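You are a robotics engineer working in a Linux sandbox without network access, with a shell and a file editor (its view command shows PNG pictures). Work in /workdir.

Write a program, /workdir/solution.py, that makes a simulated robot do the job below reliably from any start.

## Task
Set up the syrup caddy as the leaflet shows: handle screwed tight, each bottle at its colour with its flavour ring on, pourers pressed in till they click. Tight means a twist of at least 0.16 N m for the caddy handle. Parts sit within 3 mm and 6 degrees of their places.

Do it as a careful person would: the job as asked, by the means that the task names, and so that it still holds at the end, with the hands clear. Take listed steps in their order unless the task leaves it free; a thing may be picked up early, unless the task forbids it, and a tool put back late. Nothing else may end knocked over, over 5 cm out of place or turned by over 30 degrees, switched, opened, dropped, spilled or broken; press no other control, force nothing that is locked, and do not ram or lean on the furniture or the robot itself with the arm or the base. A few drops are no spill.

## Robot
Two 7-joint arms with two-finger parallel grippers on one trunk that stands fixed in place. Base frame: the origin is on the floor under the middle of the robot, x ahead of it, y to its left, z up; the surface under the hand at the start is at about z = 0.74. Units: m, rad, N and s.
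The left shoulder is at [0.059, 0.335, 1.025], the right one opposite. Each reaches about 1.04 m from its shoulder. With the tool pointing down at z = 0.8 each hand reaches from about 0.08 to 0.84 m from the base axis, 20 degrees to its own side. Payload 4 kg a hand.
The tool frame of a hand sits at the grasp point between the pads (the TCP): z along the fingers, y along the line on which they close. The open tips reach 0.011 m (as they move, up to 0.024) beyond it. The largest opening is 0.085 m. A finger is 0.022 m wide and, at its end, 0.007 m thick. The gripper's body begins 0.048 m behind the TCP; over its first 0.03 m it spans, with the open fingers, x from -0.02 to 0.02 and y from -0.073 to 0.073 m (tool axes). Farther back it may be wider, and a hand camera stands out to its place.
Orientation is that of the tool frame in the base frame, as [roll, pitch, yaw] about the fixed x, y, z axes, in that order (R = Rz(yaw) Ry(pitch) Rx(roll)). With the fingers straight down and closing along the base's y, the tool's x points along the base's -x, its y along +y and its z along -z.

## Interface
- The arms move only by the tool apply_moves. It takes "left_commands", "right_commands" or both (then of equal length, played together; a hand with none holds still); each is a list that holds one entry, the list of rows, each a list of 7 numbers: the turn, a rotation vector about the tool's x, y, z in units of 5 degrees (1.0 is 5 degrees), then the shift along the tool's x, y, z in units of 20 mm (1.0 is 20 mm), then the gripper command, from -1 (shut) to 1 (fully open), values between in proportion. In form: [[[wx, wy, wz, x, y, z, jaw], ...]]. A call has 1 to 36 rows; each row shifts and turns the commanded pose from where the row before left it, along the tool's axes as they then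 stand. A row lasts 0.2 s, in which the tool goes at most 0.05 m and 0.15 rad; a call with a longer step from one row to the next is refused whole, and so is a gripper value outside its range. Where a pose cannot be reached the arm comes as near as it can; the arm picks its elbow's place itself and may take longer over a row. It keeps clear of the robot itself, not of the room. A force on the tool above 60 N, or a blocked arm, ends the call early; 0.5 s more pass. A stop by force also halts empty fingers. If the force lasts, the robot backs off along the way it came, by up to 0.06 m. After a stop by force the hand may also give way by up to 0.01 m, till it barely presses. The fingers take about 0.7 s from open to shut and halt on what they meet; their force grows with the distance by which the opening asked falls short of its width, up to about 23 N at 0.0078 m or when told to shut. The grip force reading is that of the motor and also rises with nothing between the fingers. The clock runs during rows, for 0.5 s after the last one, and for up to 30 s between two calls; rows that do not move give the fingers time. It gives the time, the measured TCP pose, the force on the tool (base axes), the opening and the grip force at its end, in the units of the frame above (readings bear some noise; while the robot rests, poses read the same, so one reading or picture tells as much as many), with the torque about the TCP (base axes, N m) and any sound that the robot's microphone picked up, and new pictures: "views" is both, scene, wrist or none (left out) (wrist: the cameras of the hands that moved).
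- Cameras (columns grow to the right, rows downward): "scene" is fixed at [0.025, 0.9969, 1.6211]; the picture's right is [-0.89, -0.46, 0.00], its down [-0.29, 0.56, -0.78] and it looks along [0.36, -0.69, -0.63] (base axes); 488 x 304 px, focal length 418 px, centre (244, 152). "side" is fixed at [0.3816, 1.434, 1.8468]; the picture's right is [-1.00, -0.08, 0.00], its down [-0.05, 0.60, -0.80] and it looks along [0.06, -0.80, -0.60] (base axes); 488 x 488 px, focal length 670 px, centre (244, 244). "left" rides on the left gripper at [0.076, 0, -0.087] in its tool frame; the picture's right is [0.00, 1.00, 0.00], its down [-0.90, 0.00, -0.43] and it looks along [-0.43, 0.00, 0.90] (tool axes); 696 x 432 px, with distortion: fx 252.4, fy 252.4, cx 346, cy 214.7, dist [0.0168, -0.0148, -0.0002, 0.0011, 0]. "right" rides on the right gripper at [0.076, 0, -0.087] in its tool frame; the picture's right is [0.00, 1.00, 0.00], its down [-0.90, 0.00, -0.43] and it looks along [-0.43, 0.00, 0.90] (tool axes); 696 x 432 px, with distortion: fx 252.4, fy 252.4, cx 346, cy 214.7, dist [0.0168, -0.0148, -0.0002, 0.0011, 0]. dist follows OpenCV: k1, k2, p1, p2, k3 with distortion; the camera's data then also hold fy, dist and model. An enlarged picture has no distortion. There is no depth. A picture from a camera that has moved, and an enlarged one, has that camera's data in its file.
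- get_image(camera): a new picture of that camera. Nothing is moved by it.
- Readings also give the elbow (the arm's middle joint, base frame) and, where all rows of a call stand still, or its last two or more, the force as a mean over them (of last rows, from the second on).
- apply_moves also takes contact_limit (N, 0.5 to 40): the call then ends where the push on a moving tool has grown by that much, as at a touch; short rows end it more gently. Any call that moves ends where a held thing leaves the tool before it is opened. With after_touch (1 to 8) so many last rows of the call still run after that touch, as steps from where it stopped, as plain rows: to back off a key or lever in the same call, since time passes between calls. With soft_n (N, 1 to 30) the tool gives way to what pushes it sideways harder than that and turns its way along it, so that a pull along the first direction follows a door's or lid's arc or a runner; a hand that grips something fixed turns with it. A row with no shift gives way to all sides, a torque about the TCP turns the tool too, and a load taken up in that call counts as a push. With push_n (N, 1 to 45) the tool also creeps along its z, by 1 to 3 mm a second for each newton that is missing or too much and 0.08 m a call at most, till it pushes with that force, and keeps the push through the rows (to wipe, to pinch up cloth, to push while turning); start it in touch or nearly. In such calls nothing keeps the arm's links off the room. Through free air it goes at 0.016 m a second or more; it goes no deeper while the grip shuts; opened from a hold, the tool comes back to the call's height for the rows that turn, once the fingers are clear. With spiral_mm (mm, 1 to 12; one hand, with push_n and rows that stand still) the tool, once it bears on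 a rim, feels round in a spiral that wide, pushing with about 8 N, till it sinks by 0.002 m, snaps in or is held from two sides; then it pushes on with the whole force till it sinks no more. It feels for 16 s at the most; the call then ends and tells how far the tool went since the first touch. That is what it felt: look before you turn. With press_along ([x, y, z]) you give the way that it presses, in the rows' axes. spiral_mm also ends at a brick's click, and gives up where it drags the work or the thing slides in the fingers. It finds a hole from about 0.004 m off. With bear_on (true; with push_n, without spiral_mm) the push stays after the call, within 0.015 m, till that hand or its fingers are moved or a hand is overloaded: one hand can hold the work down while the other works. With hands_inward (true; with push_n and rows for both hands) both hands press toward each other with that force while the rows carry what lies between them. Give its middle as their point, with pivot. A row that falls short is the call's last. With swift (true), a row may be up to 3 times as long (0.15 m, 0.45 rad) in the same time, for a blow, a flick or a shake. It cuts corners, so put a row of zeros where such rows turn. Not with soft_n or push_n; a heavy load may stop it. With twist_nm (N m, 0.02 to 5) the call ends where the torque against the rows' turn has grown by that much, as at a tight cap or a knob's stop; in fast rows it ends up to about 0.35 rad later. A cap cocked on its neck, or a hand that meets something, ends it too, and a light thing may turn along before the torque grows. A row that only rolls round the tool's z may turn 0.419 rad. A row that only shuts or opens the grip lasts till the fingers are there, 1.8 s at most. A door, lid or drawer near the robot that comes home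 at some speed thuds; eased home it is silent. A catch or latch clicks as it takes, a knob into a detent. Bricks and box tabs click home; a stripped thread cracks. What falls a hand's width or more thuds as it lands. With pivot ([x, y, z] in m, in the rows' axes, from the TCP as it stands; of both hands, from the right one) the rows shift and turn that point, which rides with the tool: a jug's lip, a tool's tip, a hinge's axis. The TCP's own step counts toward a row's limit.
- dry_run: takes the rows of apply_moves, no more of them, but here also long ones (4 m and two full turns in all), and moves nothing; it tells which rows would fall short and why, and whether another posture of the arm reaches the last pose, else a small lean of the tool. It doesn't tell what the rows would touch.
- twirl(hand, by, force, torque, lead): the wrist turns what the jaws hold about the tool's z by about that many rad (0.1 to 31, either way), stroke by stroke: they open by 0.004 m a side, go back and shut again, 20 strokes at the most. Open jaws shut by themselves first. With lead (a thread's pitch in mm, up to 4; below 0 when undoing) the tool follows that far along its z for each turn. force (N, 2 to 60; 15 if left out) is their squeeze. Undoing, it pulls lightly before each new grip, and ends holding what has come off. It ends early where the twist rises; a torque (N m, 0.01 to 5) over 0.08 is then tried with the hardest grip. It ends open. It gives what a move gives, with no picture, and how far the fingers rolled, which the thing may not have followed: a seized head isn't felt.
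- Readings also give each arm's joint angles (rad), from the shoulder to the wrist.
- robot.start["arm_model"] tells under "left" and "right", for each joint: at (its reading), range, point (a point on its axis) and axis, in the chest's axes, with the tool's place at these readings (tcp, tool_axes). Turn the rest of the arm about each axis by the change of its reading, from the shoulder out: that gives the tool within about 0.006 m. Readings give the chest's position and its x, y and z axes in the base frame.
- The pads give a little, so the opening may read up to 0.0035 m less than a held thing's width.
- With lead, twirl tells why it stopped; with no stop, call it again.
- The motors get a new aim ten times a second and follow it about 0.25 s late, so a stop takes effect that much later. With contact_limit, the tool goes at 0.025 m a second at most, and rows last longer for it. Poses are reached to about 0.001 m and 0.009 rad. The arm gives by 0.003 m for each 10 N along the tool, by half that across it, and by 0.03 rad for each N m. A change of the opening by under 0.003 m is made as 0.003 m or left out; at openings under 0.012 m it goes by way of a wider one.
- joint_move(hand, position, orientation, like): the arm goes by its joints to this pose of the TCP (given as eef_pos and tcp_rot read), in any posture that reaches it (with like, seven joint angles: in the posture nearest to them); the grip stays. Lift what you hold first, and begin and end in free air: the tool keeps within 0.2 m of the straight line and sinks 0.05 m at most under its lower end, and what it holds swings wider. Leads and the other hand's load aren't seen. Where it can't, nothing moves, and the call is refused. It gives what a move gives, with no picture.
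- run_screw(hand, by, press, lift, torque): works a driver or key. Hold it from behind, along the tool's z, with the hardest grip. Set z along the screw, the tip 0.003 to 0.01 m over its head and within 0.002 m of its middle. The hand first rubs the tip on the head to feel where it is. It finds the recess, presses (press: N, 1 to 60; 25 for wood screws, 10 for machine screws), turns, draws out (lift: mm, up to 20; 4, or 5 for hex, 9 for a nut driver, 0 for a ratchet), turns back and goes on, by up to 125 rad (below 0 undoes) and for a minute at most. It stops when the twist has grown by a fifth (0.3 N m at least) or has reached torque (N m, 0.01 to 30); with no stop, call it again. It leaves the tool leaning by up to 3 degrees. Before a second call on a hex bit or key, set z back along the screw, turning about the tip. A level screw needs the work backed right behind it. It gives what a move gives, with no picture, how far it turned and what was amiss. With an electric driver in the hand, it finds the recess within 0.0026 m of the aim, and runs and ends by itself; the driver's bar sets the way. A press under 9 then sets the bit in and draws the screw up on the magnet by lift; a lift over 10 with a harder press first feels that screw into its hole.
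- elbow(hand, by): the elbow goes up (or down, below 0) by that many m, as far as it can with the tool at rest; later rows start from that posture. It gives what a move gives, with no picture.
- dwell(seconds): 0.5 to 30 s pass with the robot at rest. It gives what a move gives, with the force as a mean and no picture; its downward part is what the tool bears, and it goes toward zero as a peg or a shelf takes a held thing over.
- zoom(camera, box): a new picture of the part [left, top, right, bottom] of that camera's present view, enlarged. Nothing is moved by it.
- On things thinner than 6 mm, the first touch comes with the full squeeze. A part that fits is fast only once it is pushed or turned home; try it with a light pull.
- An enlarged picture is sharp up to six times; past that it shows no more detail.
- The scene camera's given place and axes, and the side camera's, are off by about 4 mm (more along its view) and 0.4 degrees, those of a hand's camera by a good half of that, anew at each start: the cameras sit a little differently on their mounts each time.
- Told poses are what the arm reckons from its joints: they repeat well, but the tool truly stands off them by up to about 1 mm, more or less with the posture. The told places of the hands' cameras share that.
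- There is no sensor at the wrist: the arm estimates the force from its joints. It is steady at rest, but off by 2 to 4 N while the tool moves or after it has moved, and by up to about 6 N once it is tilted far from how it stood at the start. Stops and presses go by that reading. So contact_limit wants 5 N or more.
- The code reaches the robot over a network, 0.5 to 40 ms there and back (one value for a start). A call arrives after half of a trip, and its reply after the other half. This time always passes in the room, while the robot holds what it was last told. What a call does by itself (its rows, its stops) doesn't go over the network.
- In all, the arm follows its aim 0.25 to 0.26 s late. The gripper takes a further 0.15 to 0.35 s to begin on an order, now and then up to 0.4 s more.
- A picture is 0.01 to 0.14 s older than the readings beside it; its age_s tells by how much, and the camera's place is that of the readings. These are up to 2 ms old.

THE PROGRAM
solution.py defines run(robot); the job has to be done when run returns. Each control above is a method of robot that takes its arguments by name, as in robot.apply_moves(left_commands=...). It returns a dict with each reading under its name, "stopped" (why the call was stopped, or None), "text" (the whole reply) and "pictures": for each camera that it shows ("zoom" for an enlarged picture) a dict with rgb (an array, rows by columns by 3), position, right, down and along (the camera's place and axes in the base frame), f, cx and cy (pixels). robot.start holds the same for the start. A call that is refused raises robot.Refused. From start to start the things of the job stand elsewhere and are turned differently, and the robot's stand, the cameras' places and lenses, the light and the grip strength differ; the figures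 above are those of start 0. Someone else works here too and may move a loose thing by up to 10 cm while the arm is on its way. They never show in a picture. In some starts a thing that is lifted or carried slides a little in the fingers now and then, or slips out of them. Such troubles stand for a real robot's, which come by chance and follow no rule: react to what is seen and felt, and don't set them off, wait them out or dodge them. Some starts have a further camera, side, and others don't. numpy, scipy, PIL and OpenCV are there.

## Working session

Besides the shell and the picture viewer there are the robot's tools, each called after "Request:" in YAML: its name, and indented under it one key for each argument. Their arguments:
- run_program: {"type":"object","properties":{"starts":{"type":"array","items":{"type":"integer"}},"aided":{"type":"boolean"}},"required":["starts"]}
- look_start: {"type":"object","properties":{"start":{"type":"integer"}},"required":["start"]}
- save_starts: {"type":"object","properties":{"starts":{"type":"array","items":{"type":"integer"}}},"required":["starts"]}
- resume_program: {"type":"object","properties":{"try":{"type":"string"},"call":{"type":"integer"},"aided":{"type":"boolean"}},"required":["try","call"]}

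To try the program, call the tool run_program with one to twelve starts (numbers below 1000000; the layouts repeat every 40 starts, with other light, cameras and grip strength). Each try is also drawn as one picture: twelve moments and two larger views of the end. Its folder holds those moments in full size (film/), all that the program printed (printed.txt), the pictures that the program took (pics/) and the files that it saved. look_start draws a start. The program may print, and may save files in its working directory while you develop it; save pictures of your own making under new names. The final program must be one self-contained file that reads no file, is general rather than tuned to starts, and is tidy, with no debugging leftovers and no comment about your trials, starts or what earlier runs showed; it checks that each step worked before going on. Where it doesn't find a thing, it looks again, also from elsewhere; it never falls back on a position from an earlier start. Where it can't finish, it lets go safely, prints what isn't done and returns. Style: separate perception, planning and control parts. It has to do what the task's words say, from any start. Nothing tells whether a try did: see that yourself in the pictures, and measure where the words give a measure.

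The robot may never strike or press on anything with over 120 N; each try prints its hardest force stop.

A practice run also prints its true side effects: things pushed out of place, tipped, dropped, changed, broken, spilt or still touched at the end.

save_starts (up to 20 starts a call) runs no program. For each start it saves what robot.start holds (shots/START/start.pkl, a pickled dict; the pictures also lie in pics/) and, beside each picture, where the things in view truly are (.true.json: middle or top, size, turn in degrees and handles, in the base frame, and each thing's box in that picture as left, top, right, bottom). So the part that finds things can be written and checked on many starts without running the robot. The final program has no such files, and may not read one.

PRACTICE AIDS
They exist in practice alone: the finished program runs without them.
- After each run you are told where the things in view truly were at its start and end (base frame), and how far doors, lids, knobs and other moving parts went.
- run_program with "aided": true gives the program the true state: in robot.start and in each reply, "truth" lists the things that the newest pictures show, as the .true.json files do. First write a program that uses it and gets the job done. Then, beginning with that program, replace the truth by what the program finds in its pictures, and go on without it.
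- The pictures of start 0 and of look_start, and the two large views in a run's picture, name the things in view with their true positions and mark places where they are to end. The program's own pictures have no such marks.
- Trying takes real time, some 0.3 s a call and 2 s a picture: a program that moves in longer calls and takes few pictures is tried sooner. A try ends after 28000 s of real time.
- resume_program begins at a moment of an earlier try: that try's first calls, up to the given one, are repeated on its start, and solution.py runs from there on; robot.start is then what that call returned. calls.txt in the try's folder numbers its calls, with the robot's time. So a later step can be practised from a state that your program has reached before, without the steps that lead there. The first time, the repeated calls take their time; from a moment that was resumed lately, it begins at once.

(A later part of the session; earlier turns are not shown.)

View /workdir/tmp/v.png

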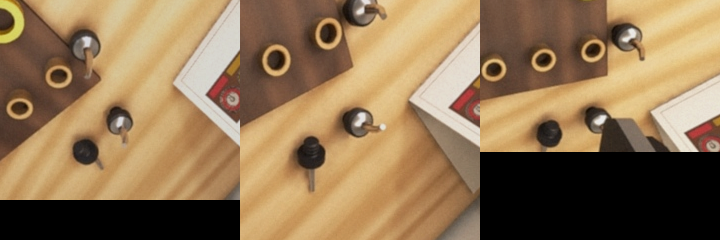

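```bash
cd /workdir && cat src/21_find.py && cat tmp/t83.py
```

```text
PART_KINDS = ("handle", "bottle", "ring", "pourer")
FREE = (0.01, 0.01, 0.01, 0.3, 0.3, 0.3)
RESTING = (0.01, 0.01, 0.003, 0.15, 0.15, 0.3)
FLAT = (0.02, 0.02, 0.0005, 0.002, 0.002, 0.1)
UNTURNED = (0.003, 0.003, 0.001, 0.0001, 0.0001, 0.0001)
PINCH = 0.013 * Z
UPRIGHT = rad(5)
SWINGS = np.r_[-48:-12:4, -12:12:2, 12:49:4]


def camera_mount(view, tool):
    """How the camera truly sits relative to its told place, from a view of the open pads."""
    edges = np.r_[PAD_EDGES, np.multiply(PAD_EDGES, (1, -1, 1))] @ tool[:3, :3].T
    starts, ends, dark_sides = (edges[:, i, None] for i in range(3))
    points = tool[:3, 3] + starts + np.linspace(0, 1, 12)[:, None] * (ends - starts)
    along, darker = (unit(view.project(points + 1e-4 * unit(way)) - view.project(points)).reshape(-1, 2)
                     for way in (ends - starts, dark_sides))
    normals, best = unit(darker - along * (darker * along).sum(1, keepdims=True)), np.zeros(3)
    for reach, step, width in ((0.012, 0.001, 4), (0.0016, 0.0004, 2), (0.0005, 0.0001, 1)):
        offsets = best + lattice(reach, step, spread(reach, step))
        pixels = view.project(points.reshape(-1, 3) + offsets[:, None])
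        light, dark = (view.sample("black", width / 2, pixels + k * width * normals)[..., :3].mean(-1) for k in (-1, 1))
        best = offsets[np.tanh(1.25 * np.log((light + 0.05) / (dark + 0.05))).mean(1).argmax()]
    return frame(-best @ view.pose[:3, :3])


def judged(model, pose, views, around=None):
    """A thing with its match; a part, which must rest on something, loses by floating or sinking in."""
    match = agreement(model, pose, facing(views, model, pose), around)
    if model.kind in PART_KINDS:
        clearance = around.distances(place(pose, np.r_[model.skin, [model.middle]])).min()
        match *= 1 - 0.3 * ramp(clearance, 0.003, 0.01) - 0.7 * ramp(-clearance, 0.004, 0.011)
    return Thing(model, pose, match)


def promising(model, guesses, views, offsets, width, around=None):
    """Each guessed pose at its best offset, with a rough match."""
    for pose in guesses:
        matches = scan(model, pose, views, width, offsets, around, stride=3)
        yield Thing(model, shifted(pose, offsets[matches.argmax()]), matches.max())


def best_of(things):
    return max(things, key=lambda thing: thing.match)


def find_fixture(model, views, centre, reach, step, heading=0.0):
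    """A large thing that stands on the table within reach of a centre, turned about to a heading."""
    guesses = [frame((*centre[:2], TABLE_Z), about(Z, heading + yaw)) for yaw in rad(np.arange(-24, 25, 6))]
    rough = best_of(promising(model, guesses, views, lattice(reach, step), 0.7 * step))
    return judged(model, refine(model, rough.pose, views, np.geomspace(step, 0.002, 4), FLAT), views)


def hot_spots(views, tone, size, points, count):
    """The points, well apart, at which the views agree that they show a small patch of the tone."""
    values = np.full((len(views), len(points)), np.nan)
    for row, view in zip(values, views):
        inside = np.flatnonzero(view.sees_past_hand(points))
        if len(inside):
            pixels = np.resize(view.project(points[inside]), (len(inside) // 1000 + 1, 1000, 2))
            blur = size * view.scale(points[inside].mean(0))
            tones = view.sample(tone, blur, pixels)[..., 3] - view.sample(tone, 4 * blur, pixels)[..., 3]
            row[inside] = np.sqrt(np.maximum(tones.ravel()[:len(inside)], 0))
    score = (np.nansum(values, 0) / (np.isfinite(values).sum(0) + 1)) ** 2
    spots = []
    while len(spots) < count and score.max() > 0.05:
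        spots.append(points[score.argmax()])
        score[np.linalg.norm(points[:, :2] - spots[-1][:2], axis=1) < 3.8 * size] = 0
    return spots


def plank_tops(spot, around):
    """The heights of the wooden planks, of the boards or of the caddy, that lie under a spot or next to it."""
    planks = around.only(around.paints == "wood")
    near = planks.distances(np.array([[*spot[:2], TABLE_Z]]))[:, 0] < 0.015
    return list(planks.centres[near, 2] + planks.sizes[near, 2])


def fallen_handle_poses(spot, around):
    """The handle on its side with its head at a spot; either of its ends may lie on a plank."""
    length = HANDLE.middle[2]
    for heading in about(Z, rad(np.arange(0, 360, 5))):
        levels = ([TABLE_Z, *plank_tops(end, around)] for end in (spot, spot - length * heading[:, 0]))
        for under_head, under_foot in itertools.product(*levels):
            axes = heading @ about(Y, rad(88) + (under_foot - under_head) / length)
            yield frame(np.r_[spot[:2], under_head + HANDLE_HEAD / 2] - axes @ HANDLE.middle, axes)


def resting_poses(model, spot, around):
    """The ways in which a part whose middle is near a spot may have come to rest; the two upright ones first."""
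    tilts = {"ring": {0: 1, 25: 6, 90: 4}, "pourer": {0: 1, 68: 8, 90: 12, 112: 12},
             "bottle": {0: 1, 90: 12}, "handle": {0: 1}}[model.kind]
    raised = plank_tops(spot, around)
    for tilt, count in tilts.items():
        levels = [TABLE_Z, *raised] if tilt else [TABLE_Z, max(raised, default=TABLE_Z + BOARD_TOP)]
        for k in range(count):
            axes = about(Z, 2 * np.pi * k / count) @ about(Y, rad(tilt))
            poses = [model.resting(spot, axes, level) for level in levels]
            high = spot[2] > place(poses[-1], model.middle)[2] + 0.025
            yield from [poses[0], frame(spot - axes @ model.middle, axes)] if high else poses
    if model is HANDLE:
        yield from fallen_handle_poses(spot, around)


def find_at(model, views, spot, around, reach=0.016):
    """The best pose for a part whose coloured middle is near a spot.

    A bottle or ring is also tried the other way up, but not a ring up on a neck, which hides the difference.
    """
    views = [view for view in views if view.sees_past_hand(spot[None])[0]]
    views = sorted(views, key=lambda v: -v.scale(spot) * (0.4 + v.sees(spot, 0.03 * v.scale(spot))))[:4]
    if not views:
        return Thing(model, frame(spot))
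    width, finalists = {"pourer": (0.003, 2), "handle": (0.004, 8)}.get(model.kind, (0.004, 2))
    rough = list(promising(model, resting_poses(model, spot, around), views[:3], lattice(reach, width), width))
    rough = [best_of(rough[:2])] + sorted(rough[2:], key=lambda thing: -thing.match)[:finalists]

    def settled(pose):
        pose = refine(model, pose, views, np.geomspace(1.2 * width, 0.001, 3), RESTING, around)
        return judged(model, pose, views, around)

    best = best_of(settled(thing.pose) for thing in rough)
    if model.kind in ("bottle", "ring") and best.middle[2] < TABLE_Z + RING_SEAT:
        best = best_of([best, settled(best.pose @ frame(2 * model.middle, about(X, np.pi)))])
    return best


def find_parts(model, views, points, around, wanted=1):
    """The best matches for a kind of part among the points, best first."""
    size = 0.006 if model.kind == "pourer" else 0.009
    found = [find_at(model, views, spot, around) for spot in hot_spots(views, model.tone, size, points, wanted + 4)]
    distinct = []
    for thing in sorted(found, key=lambda t: -t.match):
        if all(np.linalg.norm(thing.middle - other.middle) > 0.022 for other in distinct):
            distinct.append(thing)
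    return distinct


def spout_turn(pose, views, around):
    """By how much an upright pourer is turned: in each view, the way in which its spout bends off its body."""
    bodies = [refine(POURER_BODY, pose, [view], (0.0015, 0.0008, 0.0005), UNTURNED, around) for view in views]

    def edge_share(angle):
        totals = np.array([0.0, 4.0])
        for view, body in zip(views, bodies):
            probes = Probes(SPOUT_END, spun(body, angle), view)
            totals += probes.tally(spun(body, angle), 0.001)[:2] if len(probes.points) else 0.0
        return totals[0] / totals[1]

    angles, lifts = rad(np.arange(0, 360, 8)), np.outer(np.linspace(-0.001, 0.0005, 11), Z)
    shares = np.array([edge_share(angle) for angle in angles])
    angles = angles[(np.roll(shares, 1) + shares + np.roll(shares, -1)).argmax()] + rad(np.arange(-14, 15))
    matches = np.array([sum(scan(SPOUT_END, spun(body, angle), [view], 0.0002, lifts)
                            for view, body in zip(views, bodies)) for angle in angles])
    return np.average(angles, weights=np.maximum(matches - matches.max() + 0.04, 0).sum(1))


def with_spout(body, views, around):
    """A pourer's full pose, from that of its round body."""
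    if tilt_of(body.pose) < UPRIGHT:
        pose = frame(body.middle - POURER.middle)
        return Thing(POURER, spun(pose, spout_turn(pose, views, around)), body.match)
    turns = [spun(body.pose, angle) for angle in rad(np.arange(0, 360, 12))]
    pose = max(turns, key=lambda pose: scan(POURER, pose, views, 0.0012, around=around)[0])
    return judged(POURER, refine(POURER, pose, views, (0.002, 0.001, 0.0007), FREE, around), views, around)


def followed(thing, views, around):
    """A thing fitted anew near the pose that it is believed to have."""
    views = facing(views, thing.model, thing.pose)
    if not views:
        return Thing(thing.model, thing.pose)
    offsets = lattice(0.006, 0.002)
    matches = scan(thing.model, thing.pose, views, 0.002, offsets, around, stride=2)
    start = shifted(thing.pose, offsets[(matches - 4 * np.linalg.norm(offsets, axis=1)).argmax()])
    if thing.model.kind not in PART_KINDS:
        spreads = FLAT
    else:
        swivel = 0.005 + 0.15 * np.sin(tilt_of(thing.pose))
        spreads = RESTING if len(views) > 1 else (0.005, 0.005, 0.0003, 0.01, 0.01, swivel)
    pose = refine(thing.model, start, views, (0.002, 0.001, 0.0006), spreads, around, thing.pose)
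    return judged(thing.model, pose, views, around)


def refound(thing, views, around):
    """A part fitted anew near its believed place, however it has come to rest there.

    Where the best fit lies toward the edge of the search, the search moves on to it.
    """
    best, spot = followed(thing, views, around), thing.middle
    for _ in range(3):
        best = best_of([best, find_at(thing.model, views, spot, around, 0.024)])
        if np.linalg.norm(best.middle - spot) < 0.012:
            break
        spot = best.middle
    return best


def levelled(thing, level, views, around):
    """A part that stands nearly straight at about a level, or seems sunk in the table, made to rest exactly."""
    model, axes = thing.model, thing.pose[:3, :3]
    lowest = place(thing.pose, model.skin)[:, 2].min()
    if abs(axes[2, 2]) > np.cos(UPRIGHT) and abs(level - lowest) < 0.007:
        pose = model.resting(thing.middle, swing_to(axes[:, 2], np.sign(axes[2, 2]) * Z) @ axes, level)
    elif lowest < TABLE_Z:
        pose = model.resting(thing.middle, axes, TABLE_Z)
    else:
        return thing
    return Thing(model, refine(model, pose, views, (0.003, 0.0015, 0.0007), FLAT, around), thing.match)


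def fit_held(model, in_hand, tool, view, around):
    """Where a held part lies in the tool's frame, and its match, which is 0 if other things hide it.

    The fingers need not meet in the hand's very middle.  The part is taken to have slid down,
    crept in or swung between them only where that fits clearly better.
    """
    shown, whole = (Probes(model, tool @ in_hand, view, hiding).weight.sum() for hiding in (around, None))
    if shown < 0.5 * whole:
        return in_hand, 0.0
    down = tool[:3, :3] @ (-tool[2, :3] * (1, 0, 1))
    slides = np.r_[np.outer(np.linspace(0, 0.02, 21), down), np.outer(np.linspace(0.001, 0.01, 10), -tool[:3, 2])]

    def fitted(pose, slide, swing):
        own = np.diag([0.0008, 0.0005, 0.0008, 0.005, swing, 0.005]) ** 2
        own[3:, 3:] += 0.03**2 * np.outer(in_hand[:3, 2], in_hand[:3, 2])
        lever = np.kron(np.eye(2), tool[:3, :3])
        lever[:3, 3:] = np.cross(np.eye(3), place(pose, model.middle) - place(tool, PINCH)).T @ tool[:3, :3]
        spreads = lever @ own @ lever.T
        spreads[:3, :3] += slide**2 * np.outer(down, down)
        pose = refine(model, pose, [view], (0.002, 0.001, 0.0005), spreads, around)
        match = agreement(model, pose, [view], around)
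        return (match + scan(model, pose, [view], 0.0007, around=around)[0]) / 2, Thing(model, pose, match)

    def slipped(angle):
        pose = tool @ frame(PINCH + aside * Y, about(Y, angle)) @ frame(-PINCH) @ in_hand
        doubts = 3 * np.linalg.norm(slides, axis=1) + 0.1 * abs(angle)
        merits = scan(model, pose, [view], 0.001, slides, around) - doubts
        return merits.max(), doubts[merits.argmax()], shifted(pose, slides[merits.argmax()])

    fits = {aside: fitted(tool @ shifted(in_hand, aside * Y), 0.001, 0.012) for aside in (0.0, -0.002, 0.002)}
    aside = max(fits, key=lambda aside: fits[aside][0] - 15 * abs(aside))
    to_beat, best = fits[aside][0] + 0.03, fits[aside][1]
    for _, doubt, pose in sorted(map(slipped, rad(SWINGS)), key=lambda slip: -slip[0])[:3]:
        merit, other = fitted(pose, 0.002, 0.04)
        if merit - doubt > to_beat:
            to_beat, best = merit - doubt, other
    return inverse(tool) @ best.pose, best.match


def label_order(caddy, views):
    """The flavours of the caddy's cups, read from the labels in front of them."""
    shares = np.zeros((4, 4))
    for cup, y in enumerate(CUP_PLACES):
        points = place(caddy.pose, lattice((0.004, 0.018), 0.004) + (-0.0375, y, 0.0187))
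        for view in views:
            if view.sees_past_hand(points).all():
                shares[cup] += [view.sample(f, 1, view.project(points))[..., 3].mean() for f in FLAVOURS]
    order = max(itertools.permutations(range(4)), key=lambda order: np.sqrt(shares[range(4), order]).sum())
    return [FLAVOURS[i] for i in order]
exec(open('/workdir/dev/pv.py').read())
V,T,A,tr=load('/workdir/runs/036_start216/fits/022_survey.pkl')
p=np.array([0.782,-0.173,0.765]); tiles=[]
for i,v in enumerate(V):
    if v.sees(p):
        u=v.project(p); print(i,u.round(),v.sees_past_hand(p[None]),v.size,round(v.scale(p)))
        img=cv2.copyMakeBorder(draw(v,[]),120,120,120,120,0); x,y=u.astype(int); tiles.append(img[y:y+240,x:x+240])
cv2.imwrite('/workdir/tmp/v.png',np.hstack(tiles))
```

```bash
cd /workdir && cat src/22_scene.py && cat dev/pv.py
```

```text
PARTS = {"handle": HANDLE,
         **{f"{flavour} ring": RINGS[flavour] for flavour in FLAVOURS},
         **{f"{flavour} bottle": BOTTLES[flavour] for flavour in FLAVOURS},
         **{f"pourer {number}": POURER for number in (1, 2, 3, 4)}}
FIXTURES = {"bottle board": (BOTTLE_BOARD, (0.03, 0.28, 0.0)),
            "pourer board": (POURER_BOARD, (0.04, -0.27, 0.0)),
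            "leaflet": (LEAFLET, (0.2, 0.0, 0.0))}
PAINT_HEIGHTS = {"handle": (0.154, 0.015), "ring": (0.01, 0.022, 0.034),
                 "bottle": (0.022, 0.04, 0.06), "pourer": (0.013, 0.024, 0.035)}
MOUTHS = {"handle": (STUD_TOP, STUD_TOP - CUP_FLOOR), "bottle": (CUP_RIM, CUP_RIM - CUP_FLOOR),
          "ring": (CUP_FLOOR + BOTTLE_TOP, BOTTLE_TOP - RING_SEAT), "pourer": (CUP_FLOOR + BOTTLE_TOP, STEM)}
COMFORT = {"board": 0.003, "leaflet": 0.015}


@dataclass
class Socket:
    """Where a part is to sit, how deep it goes in (nothing on the bare table), and whether its turn counts."""

    pose: np.ndarray
    depth: float = 0.0
    keyed: bool = False


class Scene:
    """What is known of the table: the things by name, one that is only suspected, and the room about them."""

    def __init__(self):
        self.things, self.suspect, self.flavours, self.origin = {}, None, list(FLAVOURS), None
        self.room = [box((0.15, 1.3), (-1.0, 1.2), (0.6, TABLE_Z), "room")]

    def furnish(self, caddy):
        """Add the wall at the table's right end and the shelf over its back, with a margin."""
        self.things["caddy"], self.origin = caddy, caddy.pose[:3, 3]
        x, y, _ = self.origin
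        self.room += [box((-0.5, 1.3), (y - 1.0, y - 0.66), (0.6, 2.0), "room"),
                      box((x + 0.08, x + 0.6), (-1.0, 1.2), (1.34, 1.42), "room"),
                      box((x + 0.43, x + 0.6), (-1.0, 1.2), (0.6, 2.0), "room")]

    def obstacles(self, *without):
        """Solids, each with the gap that a hand should like to keep from it."""
        return [(solid, 0.003) for solid in self.room] + [
            (thing.solid, COMFORT.get(thing.model.kind, 0.01))
            for name, thing in self.things.items() if name not in without]

    def around(self, *without):
        return Solid.union([solid for solid, _ in self.obstacles(*without)])

    def level_under(self, point):
        """The height of the board or table under a point."""
        boards = [place(inverse(thing.pose), point) for thing in self.things.values() if thing.model.kind == "board"]
        return TABLE_Z + BOARD_TOP * any((np.abs(local[:2]) < BOARD_HALVES).all() for local in boards)

    def is_another(self, name, thing):
        """Whether a thing that was taken for the named part is known under another name."""
        return any(other != name and known.model.kind == thing.model.kind
                   and np.linalg.norm(known.middle - thing.middle) < 0.02 for other, known in self.things.items())

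    def on_caddy(self, name):
        x, y, z = place(inverse(self.things["caddy"].pose), self.things[name].pose[:3, 3])
        return name in PARTS and abs(x) < 0.03 and abs(y) < 0.126 and z > 0.012

    def rider_near(self, point):
        """The name of the part on the caddy that is nearest to a point, if there is any."""
        riders = [name for name in self.things if self.on_caddy(name)]
        return min(riders, key=lambda name: np.linalg.norm(self.things[name].middle - point), default=None)

    def against_caddy(self, name):
        part = self.things[name]
        return self.things["caddy"].solid.distances(place(part.pose, part.model.hull)).min() < 0.012

    def update(self, name, thing):
        """Take in a new sight of a thing; what stands on the caddy goes along with it."""
        if name == "caddy":
            motion = thing.pose @ inverse(self.things[name].pose)
            for rider in [self.things[other] for other in self.things if self.on_caddy(other)]:
                rider.pose = motion @ rider.pose
        self.things[name] = thing

    def search_points(self, name, centre, reach):
        """The places at which a part's paint might show, apart from those that other things explain."""
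        model = PARTS[name]
        points = lattice(reach, 0.005, PAINT_HEIGHTS[model.kind]) + (*centre[:2], TABLE_Z)
        points = points[(points[:, 0] > self.origin[0] - 0.34) & (points[:, 0] < self.origin[0] + 0.4)]
        for other, thing in self.things.items():
            alike = thing.solid.only(np.isin(thing.model.solid.paints, ("white", "label", model.tone)))
            if other != name and len(alike.paints):
                points = points[alike.distances(points).min(0) > 0.01]
        return points

    def socket(self, kind, flavour=None):
        """The place of the handle, or of one flavour's bottle, ring or pourer."""
        y = CUP_PLACES[self.flavours.index(flavour)] if flavour else 0.0
        mouth, depth = MOUTHS[kind]
        return Socket(self.things["caddy"].pose @ frame((0.0, y, mouth - depth)), depth, keyed=kind == "pourer")
import glob,pickle,sys,time
sys.path.insert(0,'/workdir/tmp')
for _f in sorted(glob.glob('/workdir/src/*.py')): exec(compile(open(_f).read(),_f,'exec'))
from mont import mont
from truth import truth
np.set_printoptions(precision=4,suppress=True,linewidth=200)
STARTS=[42,48,49,51,53,58,64,68,69,72,73,74]
def recs(s): return pickle.load(open(f'/workdir/runs/012_start{s}/recs.pkl','rb'))
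def tcp(r,h=None):
    h=h or r['hand']; return frame(r['state'][h+'_eef_pos'],Rotation.from_euler('xyz',r['state'][h+'_tcp_rot']).as_matrix())
def draw(view,things,around=None,img=None,k=1):
    if img is None:
        img=cv2.cvtColor(np.clip(view.colour*(255/FULL_SCALE),0,255).astype(np.uint8),cv2.COLOR_RGB2BGR)
        if k!=1: img=cv2.resize(img,None,fx=k,fy=k,interpolation=cv2.INTER_CUBIC)
    for m,T in things:
        p=Probes(m,T,view,around)
        if not len(p.points): continue
        _,px,n=p.normals(T)
        for q,nn,s,l,w in zip(px,n,p.sign,p.roles,p.weight):
            c=(0,0,255) if l==2 else (255,0,255) if l else (0,255,0) if s else (255,255,0) if w>0.5 else (255,120,0)
            cv2.circle(img,tuple((((q+0.5)*k-0.5)*8).round().astype(int).tolist()),8,c,-1,cv2.LINE_AA,3)
    return img
def setup(R):
    gain={h:np.median([white_balance(r['rgb']) for r in R if r['hand']==h and r['name'] in('start','survey')],0) for h in('left','right')}
    mount={r['hand']:camera_mount(View(r,gain[r['hand']]),tcp(r)) for r in R if r['name']=='fingers'}
    return lambda r:View(r,gain[r['hand']],mount[r['hand']],Solid.union(gripper_blocks(r['state'][r['hand']+'_grip_width'])).at(tcp(r)))
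def tru(R):
    out={}
    for r in R:
        for t in r['truth'] or []: out.setdefault((t['name'],tuple(np.round(t['centre'],2))),t)
    return list(out.values())

MODELS={('handle','brown'):HANDLE,('pourer','black'):POURER,('caddy','label'):CADDY,('pads','black'):CADDY,('leaflet','white'):LEAFLET,('board','wood'):POURER_BOARD,**{('bottle',f):BOTTLES[f] for f in FLAVOURS},**{('ring',f):RINGS[f] for f in FLAVOURS}}
def load(f):
    r=pickle.load(open(f,'rb')); V=[]
    for p,gain,mount,hand in r['views']:
        p=dict(p); p['rgb']=cv2.imdecode(p['jpg'],1); V.append(View(p,gain,mount,hand and Solid(*hand)))
    return V,[Thing(MODELS[k,t],p,m) for k,t,p,m in r['things']],r['around'] and Solid(*r['around']),r['truth']

def held(f):
    V,T,A,tr=load(f); v=V[0]; tool=T[2].pose
    w=2*abs(place(inverse(tool),v.hand.centres[1])[1])-0.007
    if T[0].model is POURER and 0.002<0.0296-w<0.008: v=v.widened(tool,0.0296,w)
    return v,T,A,tr,w

import re as _re, os as _os
_MOUNTS=pickle.load(open('/workdir/tmp/mounts.pkl','rb')); _load=load
def load(f):
    run=f.split('runs/')[1].split('/')[0]
    if run+'l' not in _MOUNTS: return _load(f)
    old=[np.array(x.split(),float) for x in _re.findall(r'calibrate \[(.*?)\]',open(f'/workdir/runs/{run}/log.txt').read())]
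    r=pickle.load(open(f,'rb')); V=[]
    for p,gain,mount,hand in r['views']:
        k=np.argmin([np.linalg.norm(mount[:3,3]*1e3-o) for o in old])
        p=dict(p); p['rgb']=cv2.imdecode(p['jpg'],1); V.append(View(p,gain,_MOUNTS[run+'lr'[k]],hand and Solid(*hand)))
    return V,[Thing(MODELS[k,t],p,m) for k,t,p,m in r['things']],r['around'] and Solid(*r['around']),r['truth']
```

```bash
cd /workdir && cat src/41_scout.py && head -c 5000 runs/036_start216/log.txt
```

```text
LIKELY, GLIMPSED, SEEN, SURE = 0.2, 0.33, 0.42, 0.62
SURVEY = [(-0.05, 0.10, 10, 15), (0.12, 0.16, 25, 28), (0.12, 0.32, -20, 28), (-0.05, 0.32, -30, 18)]
NEAR_EDGE_SURVEY = [(-0.2, 0.42, -40, 15), (-0.2, 0.12, 0, 12)]
WORK_AREA, WHOLE_TABLE = (0.4, 0.52), (0.4, 0.65)


class Scout:
    """Takes the hands' cameras to where they are needed, and keeps the scene up to date."""

    def __init__(self, hands, scene, planner, mover):
        self.hands, self.scene, self.planner, self.mover = hands, scene, planner, mover
        self.surveys = 0

    def _aim(self, point, distance, bearing, tilt, sides=SIDES, **options):
        """Bring a free hand's camera to bear on a point; the hand that is out already is preferred."""
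        free = {side: (hand.joints, round(hand.width, 3), 0.8 * self.mover.is_parked(hand))
                for side, hand in self.hands.items() if not hand.load and side in sides}
        for scale in (1.0, 1.25, 1.5):
            found = self.planner.viewpoint(point, scale * distance, rad(bearing), rad(tilt), free, **options)
            if found:
                self.mover.go(self.hands[found[0]], *found[1:])
                return self.hands[found[0]]
        raise Trouble("no viewpoint was found")

    def _survey(self):
        """Wide views of the whole table; each survey looks from somewhat other ways."""
        views, swing = [], (0, 30, -30)[self.surveys % 3]
        for side, sign in zip(SIDES, (1, -1)):
            for x, y, bearing, tilt in SURVEY + NEAR_EDGE_SURVEY * (self.surveys > 0):
                point = self.scene.origin + (x, sign * y, 0.03)
                with contextlib.suppress(Trouble):
                    views.append(self._aim(point, 0.38, sign * (bearing + swing), tilt, [side]).wide_view())
        self.surveys += 1
        self._check_fixtures(views)
        return views

    def _find_caddy(self, start_views):
        views = start_views
        for x, y in ((0.55, 0.15), (0.55, -0.15), (0.65, 0.0), (0.45, 0.0)):
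            caddy = find_fixture(CADDY, views[-2:], (0.58, 0.03), (0.2, 0.3), 0.008)
            if caddy.match > SEEN:
                return caddy
            views = views + [self._aim(np.array([x, y, TABLE_Z]), 0.42, 0, 15).wide_view()]
        raise Trouble("the caddy was not found")

    def _check_fixtures(self, views):
        """Find again those of the large things that the views show to be gone from their places."""
        for name, thing in list(self.scene.things.items()):
            near = [view for view in views if view.sees_past_hand(place(thing.pose, thing.model.skin)).mean() > 0.6]
            if name not in PARTS and near:
                found = followed(thing, near, self.scene.around(name))
                if found.match < SURE:
                    heading = heading_of(thing.pose[:3, 0])
                    found = best_of([found, find_fixture(thing.model, near, thing.middle, 0.12, 0.008, heading)])
                if found.match > SEEN:
                    self.scene.update(name, found)

    def _leads(self, name, views, centre, reach, wanted=1):
        """The likely poses of a part, best first."""
        model = POURER_BODY if PARTS[name] is POURER else PARTS[name]
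        points = self.scene.search_points(name, centre, reach)
        return [Thing(PARTS[name], lead.pose, lead.match)
                for lead in find_parts(model, views, points, self.scene.around(name), wanted)
                if lead.match > LIKELY and not self.scene.is_another(name, lead)]

    def take_stock(self, start_views):
        """Find everything on the table, and have a closer look at what is not plain."""
        self.scene.furnish(self._find_caddy(start_views))
        views = self._survey()
        for name, (model, offset) in FIXTURES.items():
            self.scene.things[name] = find_fixture(model, views, self.scene.origin + offset, (0.08, 0.1), 0.01)
        self.scene.flavours = label_order(self.scene.things["caddy"], views)
        views += start_views
        for name in PARTS:
            if name not in self.scene.things:
                alike = [other for other in PARTS if PARTS[other] is PARTS[name]]
                self.scene.things.update(zip(alike, self._leads(name, views, self.scene.origin, WORK_AREA, len(alike))))
        for name in sorted(PARTS, key=lambda name: (PARTS[name].kind != "bottle", PARTS[name] is POURER)):
            if name not in self.scene.things or self.scene.things[name].match < SURE:
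                with contextlib.suppress(Trouble):
                    self.locate(name, views)

    def _close_look(self, name, lead):
        """Fit a part to close views from two sides, in doubt from three."""
        views, around = [], self.scene.around(name)
        found = Thing(POURER_BODY if lead.model is POURER else lead.model, lead.pose)
        for bearing in (35, -35, 0):
            points = place(found.pose, lead.model.hull)
            hand = self._aim(points.mean(0), 0.21 + lead.model.radius / 2, bearing, 36, ignore=name,
                             apart_from=[view.eye for view in views])
            views.append(hand.close_view(points, 0.03))
            if len(views) > 1:
                found = refound(found, views, around)
                if not LIKELY < found.match < SURE:
                    break
        if found.match < SEEN:
            return found
        found = levelled(found, self.scene.level_under(found.middle), views, around)
        return with_spout(found, views, around) if lead.model is POURER else found

    def _follow_up(self, name, leads):
        """Look closely at one lead after the other, and give what may be the part."""
        for lead in leads[:3]:
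            self.scene.suspect = lead
            try:
                found = self._close_look(name, lead)
            finally:
                self.scene.suspect = None
            if found.match > SEEN and not self.scene.is_another(name, found):
                yield found

    def look_round(self, point):
        views = [self._aim(point, 0.36, bearing, 22).wide_view() for bearing in (-40, 40)]
        self._check_fixtures(views)
        return views

    def look_at_caddy(self):
        return self.look_round(self.scene.things["caddy"].middle)

    def _search(self, name, views, mounted):
        """Lists of leads to a part: where it was, then near there, then all over the table."""
        known = self.scene.things
        if name in known:
            yield [known[name]]
            if self.scene.on_caddy(name):
                self.look_at_caddy()
                yield [known[name]]
        if mounted:
            return
        if views:
            yield self._leads(name, views, self.scene.origin, WORK_AREA)
        if name in known:
            spot = np.r_[known[name].middle[:2], TABLE_Z + 0.03]
            yield self._leads(name, self.look_round(spot), spot, 0.17)
        for _ in range(2):
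            yield self._leads(name, self._survey(), self.scene.origin, WHOLE_TABLE)

    def locate(self, name, views=None, mounted=False):
        """A part as a close look shows it; one that is mounted fast is only looked for on the caddy.

        A doubtful find at a new place counts only if the rest of the search shows nothing better.
        """
        believed, finds = self.scene.things.get(name), []
        for leads in self._search(name, views, mounted):
            for found in self._follow_up(name, leads):
                finds.append(found)
                self.scene.update(name, best_of(finds))
                if found.match > SURE or believed and np.linalg.norm(found.middle - believed.middle) < 0.01:
                    return self.scene.things[name]
        if not finds:
            raise Missing(f"the {name} was not found")
        return self.scene.things[name]
   0.0 #0    START 14:43:57
   1.3 #2    = calibrate [-2.   1.1  3. ] 
   2.5 #4    = calibrate [2.9 1.8 2.5] 
   2.5 #4    > take_stock 
   2.5 #4     > _survey 
  51.1 #22     = followed caddy/lab m0.92 [0.5813 0.0989 0.7615] t0 h-0 d[-0.1 -0.2 -0.1] 
  51.1 #22    = _survey 8 (1.0s)
  51.1 #22    = _leads handle 0.75 [0.637 0.36  0.894] t0 ; 0.38 [0.548 0.09  0.773] t85 ; 0.25 [ 0.609 -0.015  0.754] t85 ; 0.23 [0.609 0.213 0.755] t89 (16.5s)
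  51.1 #22    = _leads grape ring 0.91 [ 0.553 -0.154  0.757] t1 ; 0.48 [0.685 0.295 0.77 ] t149 ; 0.39 [0.551 0.195 0.757] t88 ; 0.29 [0.695 0.302 0.747] t2 (3.7s)
  51.1 #22    = _leads mint ring 0.95 [ 0.563 -0.273  0.758] t5 ; 0.25 [0.471 0.516 0.757] t166 (3.2s)
  51.1 #22    = _leads lemon ring 0.95 [ 0.62  -0.121  0.758] t11 ; 0.43 [0.55  0.062 0.761] t78 ; 0.41 [0.691 0.433 0.771] t153 ; 0.28 [0.719 0.428 0.771] t82 (3.2s)
  51.1 #22    = _leads cherry ring 0.95 [ 0.518 -0.214  0.759] t1 ; 0.48 [0.549 0.001 0.759] t101 ; 0.40 [0.482 0.337 0.76 ] t90 (3.2s)
  51.1 #22    = _leads grape bottle 0.72 [0.685 0.293 0.797] t0 ; 0.31 [ 0.552 -0.156  0.788] t2 ; 0.26 [0.866 0.149 0.799] t92 (5.0s)
  51.1 #22    = _leads mint bottle 0.80 [0.478 0.508 0.76 ] t90 ; 0.33 [0.869 0.133 0.799] t89 ; 0.20 [ 0.567 -0.278  0.786] t5 (3.9s)
  51.1 #22    = _leads lemon bottle 0.76 [0.689 0.432 0.797] t1 ; 0.31 [ 0.62  -0.121  0.787] t3 ; 0.26 [0.558 0.064 0.779] t96 ; 0.20 [0.841 0.112 0.8  ] t91 (4.9s)
  51.1 #22    = _leads cherry bottle 0.84 [0.482 0.339 0.787] t0 ; 0.45 [ 0.855 -0.079  0.798] t93 ; 0.33 [ 0.518 -0.21   0.787] t2 (4.2s)
  51.1 #22    = _leads pourer 1 0.84 [ 0.773 -0.234  0.754] t116 ; 0.83 [ 0.599 -0.323  0.762] t1 ; 0.70 [ 0.7   -0.109  0.761] t2 ; 0.56 [ 0.544 -0.155  0.756] t124 ; 0.36 [ 0.562 -0.275  0.756] t93 (6.8s)
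  89.4 #26    = refound pourer/bla m0.25 [ 0.5278 -0.1529  0.7477] t125 h-173 ERR[-171.2  -46.9  -28.3] t0 y85 
  99.3 #28    = refound pourer/bla m0.32 [ 0.5655 -0.1507  0.7562] t88 h2 ERR[-133.5  -44.7  -19.8] t0 y85 (1.3s)
  99.3 #28    = _close_look pourer 4 pourer/bla m0.32 [ 0.5655 -0.1507  0.7562] t88 h2 ERR[-133.5  -44.7  -19.8] t0 y85 (2.2s)
  99.3 #28    = _leads pourer 4 0.56 [ 0.544 -0.155  0.756] t124 ; 0.36 [ 0.562 -0.275  0.756] t93 (2.1s)
 115.9 #32    = refound pourer/bla m0.28 [ 0.5642 -0.1532  0.7532] t91 h-6 ERR[-134.8  -47.2  -22.8] t0 y85 
 119.1 #34    = refound pourer/bla m0.36 [ 0.5512 -0.1757  0.7513] t114 h-92 ERR[-46.8 146.3 -24.7] t0 y48 (1.3s)
 119.1 #34    = _close_look pourer 4 pourer/bla m0.36 [ 0.5512 -0.1757  0.7513] t114 h-92 ERR[-46.8 146.3 -24.7] t0 y48 (2.0s)
 139.0 #38    = refound pourer/bla m0.15 [ 0.5661 -0.2864  0.7556] t94 h-66 ERR[-31.9  35.6 -20.4] t0 y48 
 139.0 #38    = _close_look pourer 4 pourer/bla m0.15 [ 0.5661 -0.2864  0.7556] t94 h-66 ERR[-31.9  35.6 -20.4] t0 y48 
 139.0 #38    > look_round [ 0.5439 -0.1546  0.77  ]
 154.9 #42    = _leads pourer 4 0.46 [ 0.552 -0.154  0.762] t94 ; 0.38 [ 0.553 -0.268  0.763] t10 (1.7s)
 170.3 #46    = refound pourer/bla m0.37 [ 0.5407 -0.1329  0.7476] t114 h123 ERR[-158.3  -26.9  -28.4] t0 y85 
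 173.7 #48    = refound pourer/bla m0.23 [ 0.5324 -0.1406  0.7563] t86 h156 ERR[-166.6  -34.6  -19.7] t0 y85 
 173.7 #48    = _close_look pourer 4 pourer/bla m0.23 [ 0.5324 -0.1406  0.7563] t86 h156 ERR[-166.6  -34.6  -19.7] t0 y85 (1.8s)
 194.5 #52    = refound pourer/bla m0.36 [ 0.5752 -0.2726  0.7528] t91 h-1 ERR[-22.8  49.4 -23.2] t0 y48 
 198.1 #54    = refound pourer/bla m0.32 [ 0.5764 -0.2714  0.7524] t90 h-2 ERR[-21.6  50.6 -23.6] t0 y48 
 198.1 #54    = _close_look pourer 4 pourer/bla m0.32 [ 0.5764 -0.2714  0.7524] t90 h-2 ERR[-21.6  50.6 -23.6] t0 y48 (1.7s)
 198.1 #54    > _survey 
 234.2 #80     = followed caddy/lab m0.92 [0.5818 0.0984 0.7613] t0 h-0 ERR[ 1.8 -1.6 -0.7] t0 y0 d[ 0.5 -0.5 -0.2] 
 234.2 #80    = _survey 12 (1.4s)
 234.2 #80    = _leads pourer 4 0.46 [0.558 0.722 0.755] t113 ; 0.42 [ 0.554 -0.154  0.757] t92 ; 0.37 [ 0.564 -0.273  0.757] t95 (3.3s)
 255.3 #85    = refound pourer/bla m0.28 [0.5687 0.7435 0.7521] t112 h57 ERR[-130.3  849.5  -23.9] t0 y85 
 258.7 #87    = refound pourer/bla m0.17 [0.5706 0.7429 0.7507] t112 h56 ERR[-128.4  848.9  -25.3] t0 y85 
 258.7 #87    = _close_look pourer 4 pourer/bla m0.17 [0.5706 0.7429 0.7507] t112 h56 ERR[-128.4  848.9  -25.3] t0 y85 
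 258.7 #87    = route 2 legs 
 270.8 #92    = refound pourer/bla m0.28 [ 0.5688 -0.1572  0.7615] t66 h-12 ERR[-130.2  -51.2  -14.5] t0 y85 
 277.8 #94    = refound pourer/bla m0.27 [ 0.554  -0.1674  0.7523] t109 h-86 ERR[-145.   -61.4  -23.7] t0 y85 
 277.8 #94    = _close_look pourer 4 pourer/bla m0.27 [ 0.554  -0.1674  0.7523] t109 h-86 ERR[-145.   -61.4  -23.7] t0 y85 (1.3s)
 292.1 #98    = refound pourer/bla m0.20 [ 0.5759 -0.2761  0.7709] t64 h-7 ERR[-22.1  45.9  -5.1] t0 y48 
 292.1 #98    = _close_look pourer 4 pourer/bla m0.20 [ 0.5759 -0.2761  0.7709] t64 h-7 ERR[-22.1  45.9  -5.1] t0 y48 
 292.1 #98    > _survey 
 347.9 #123    = followed caddy/lab m0.
```

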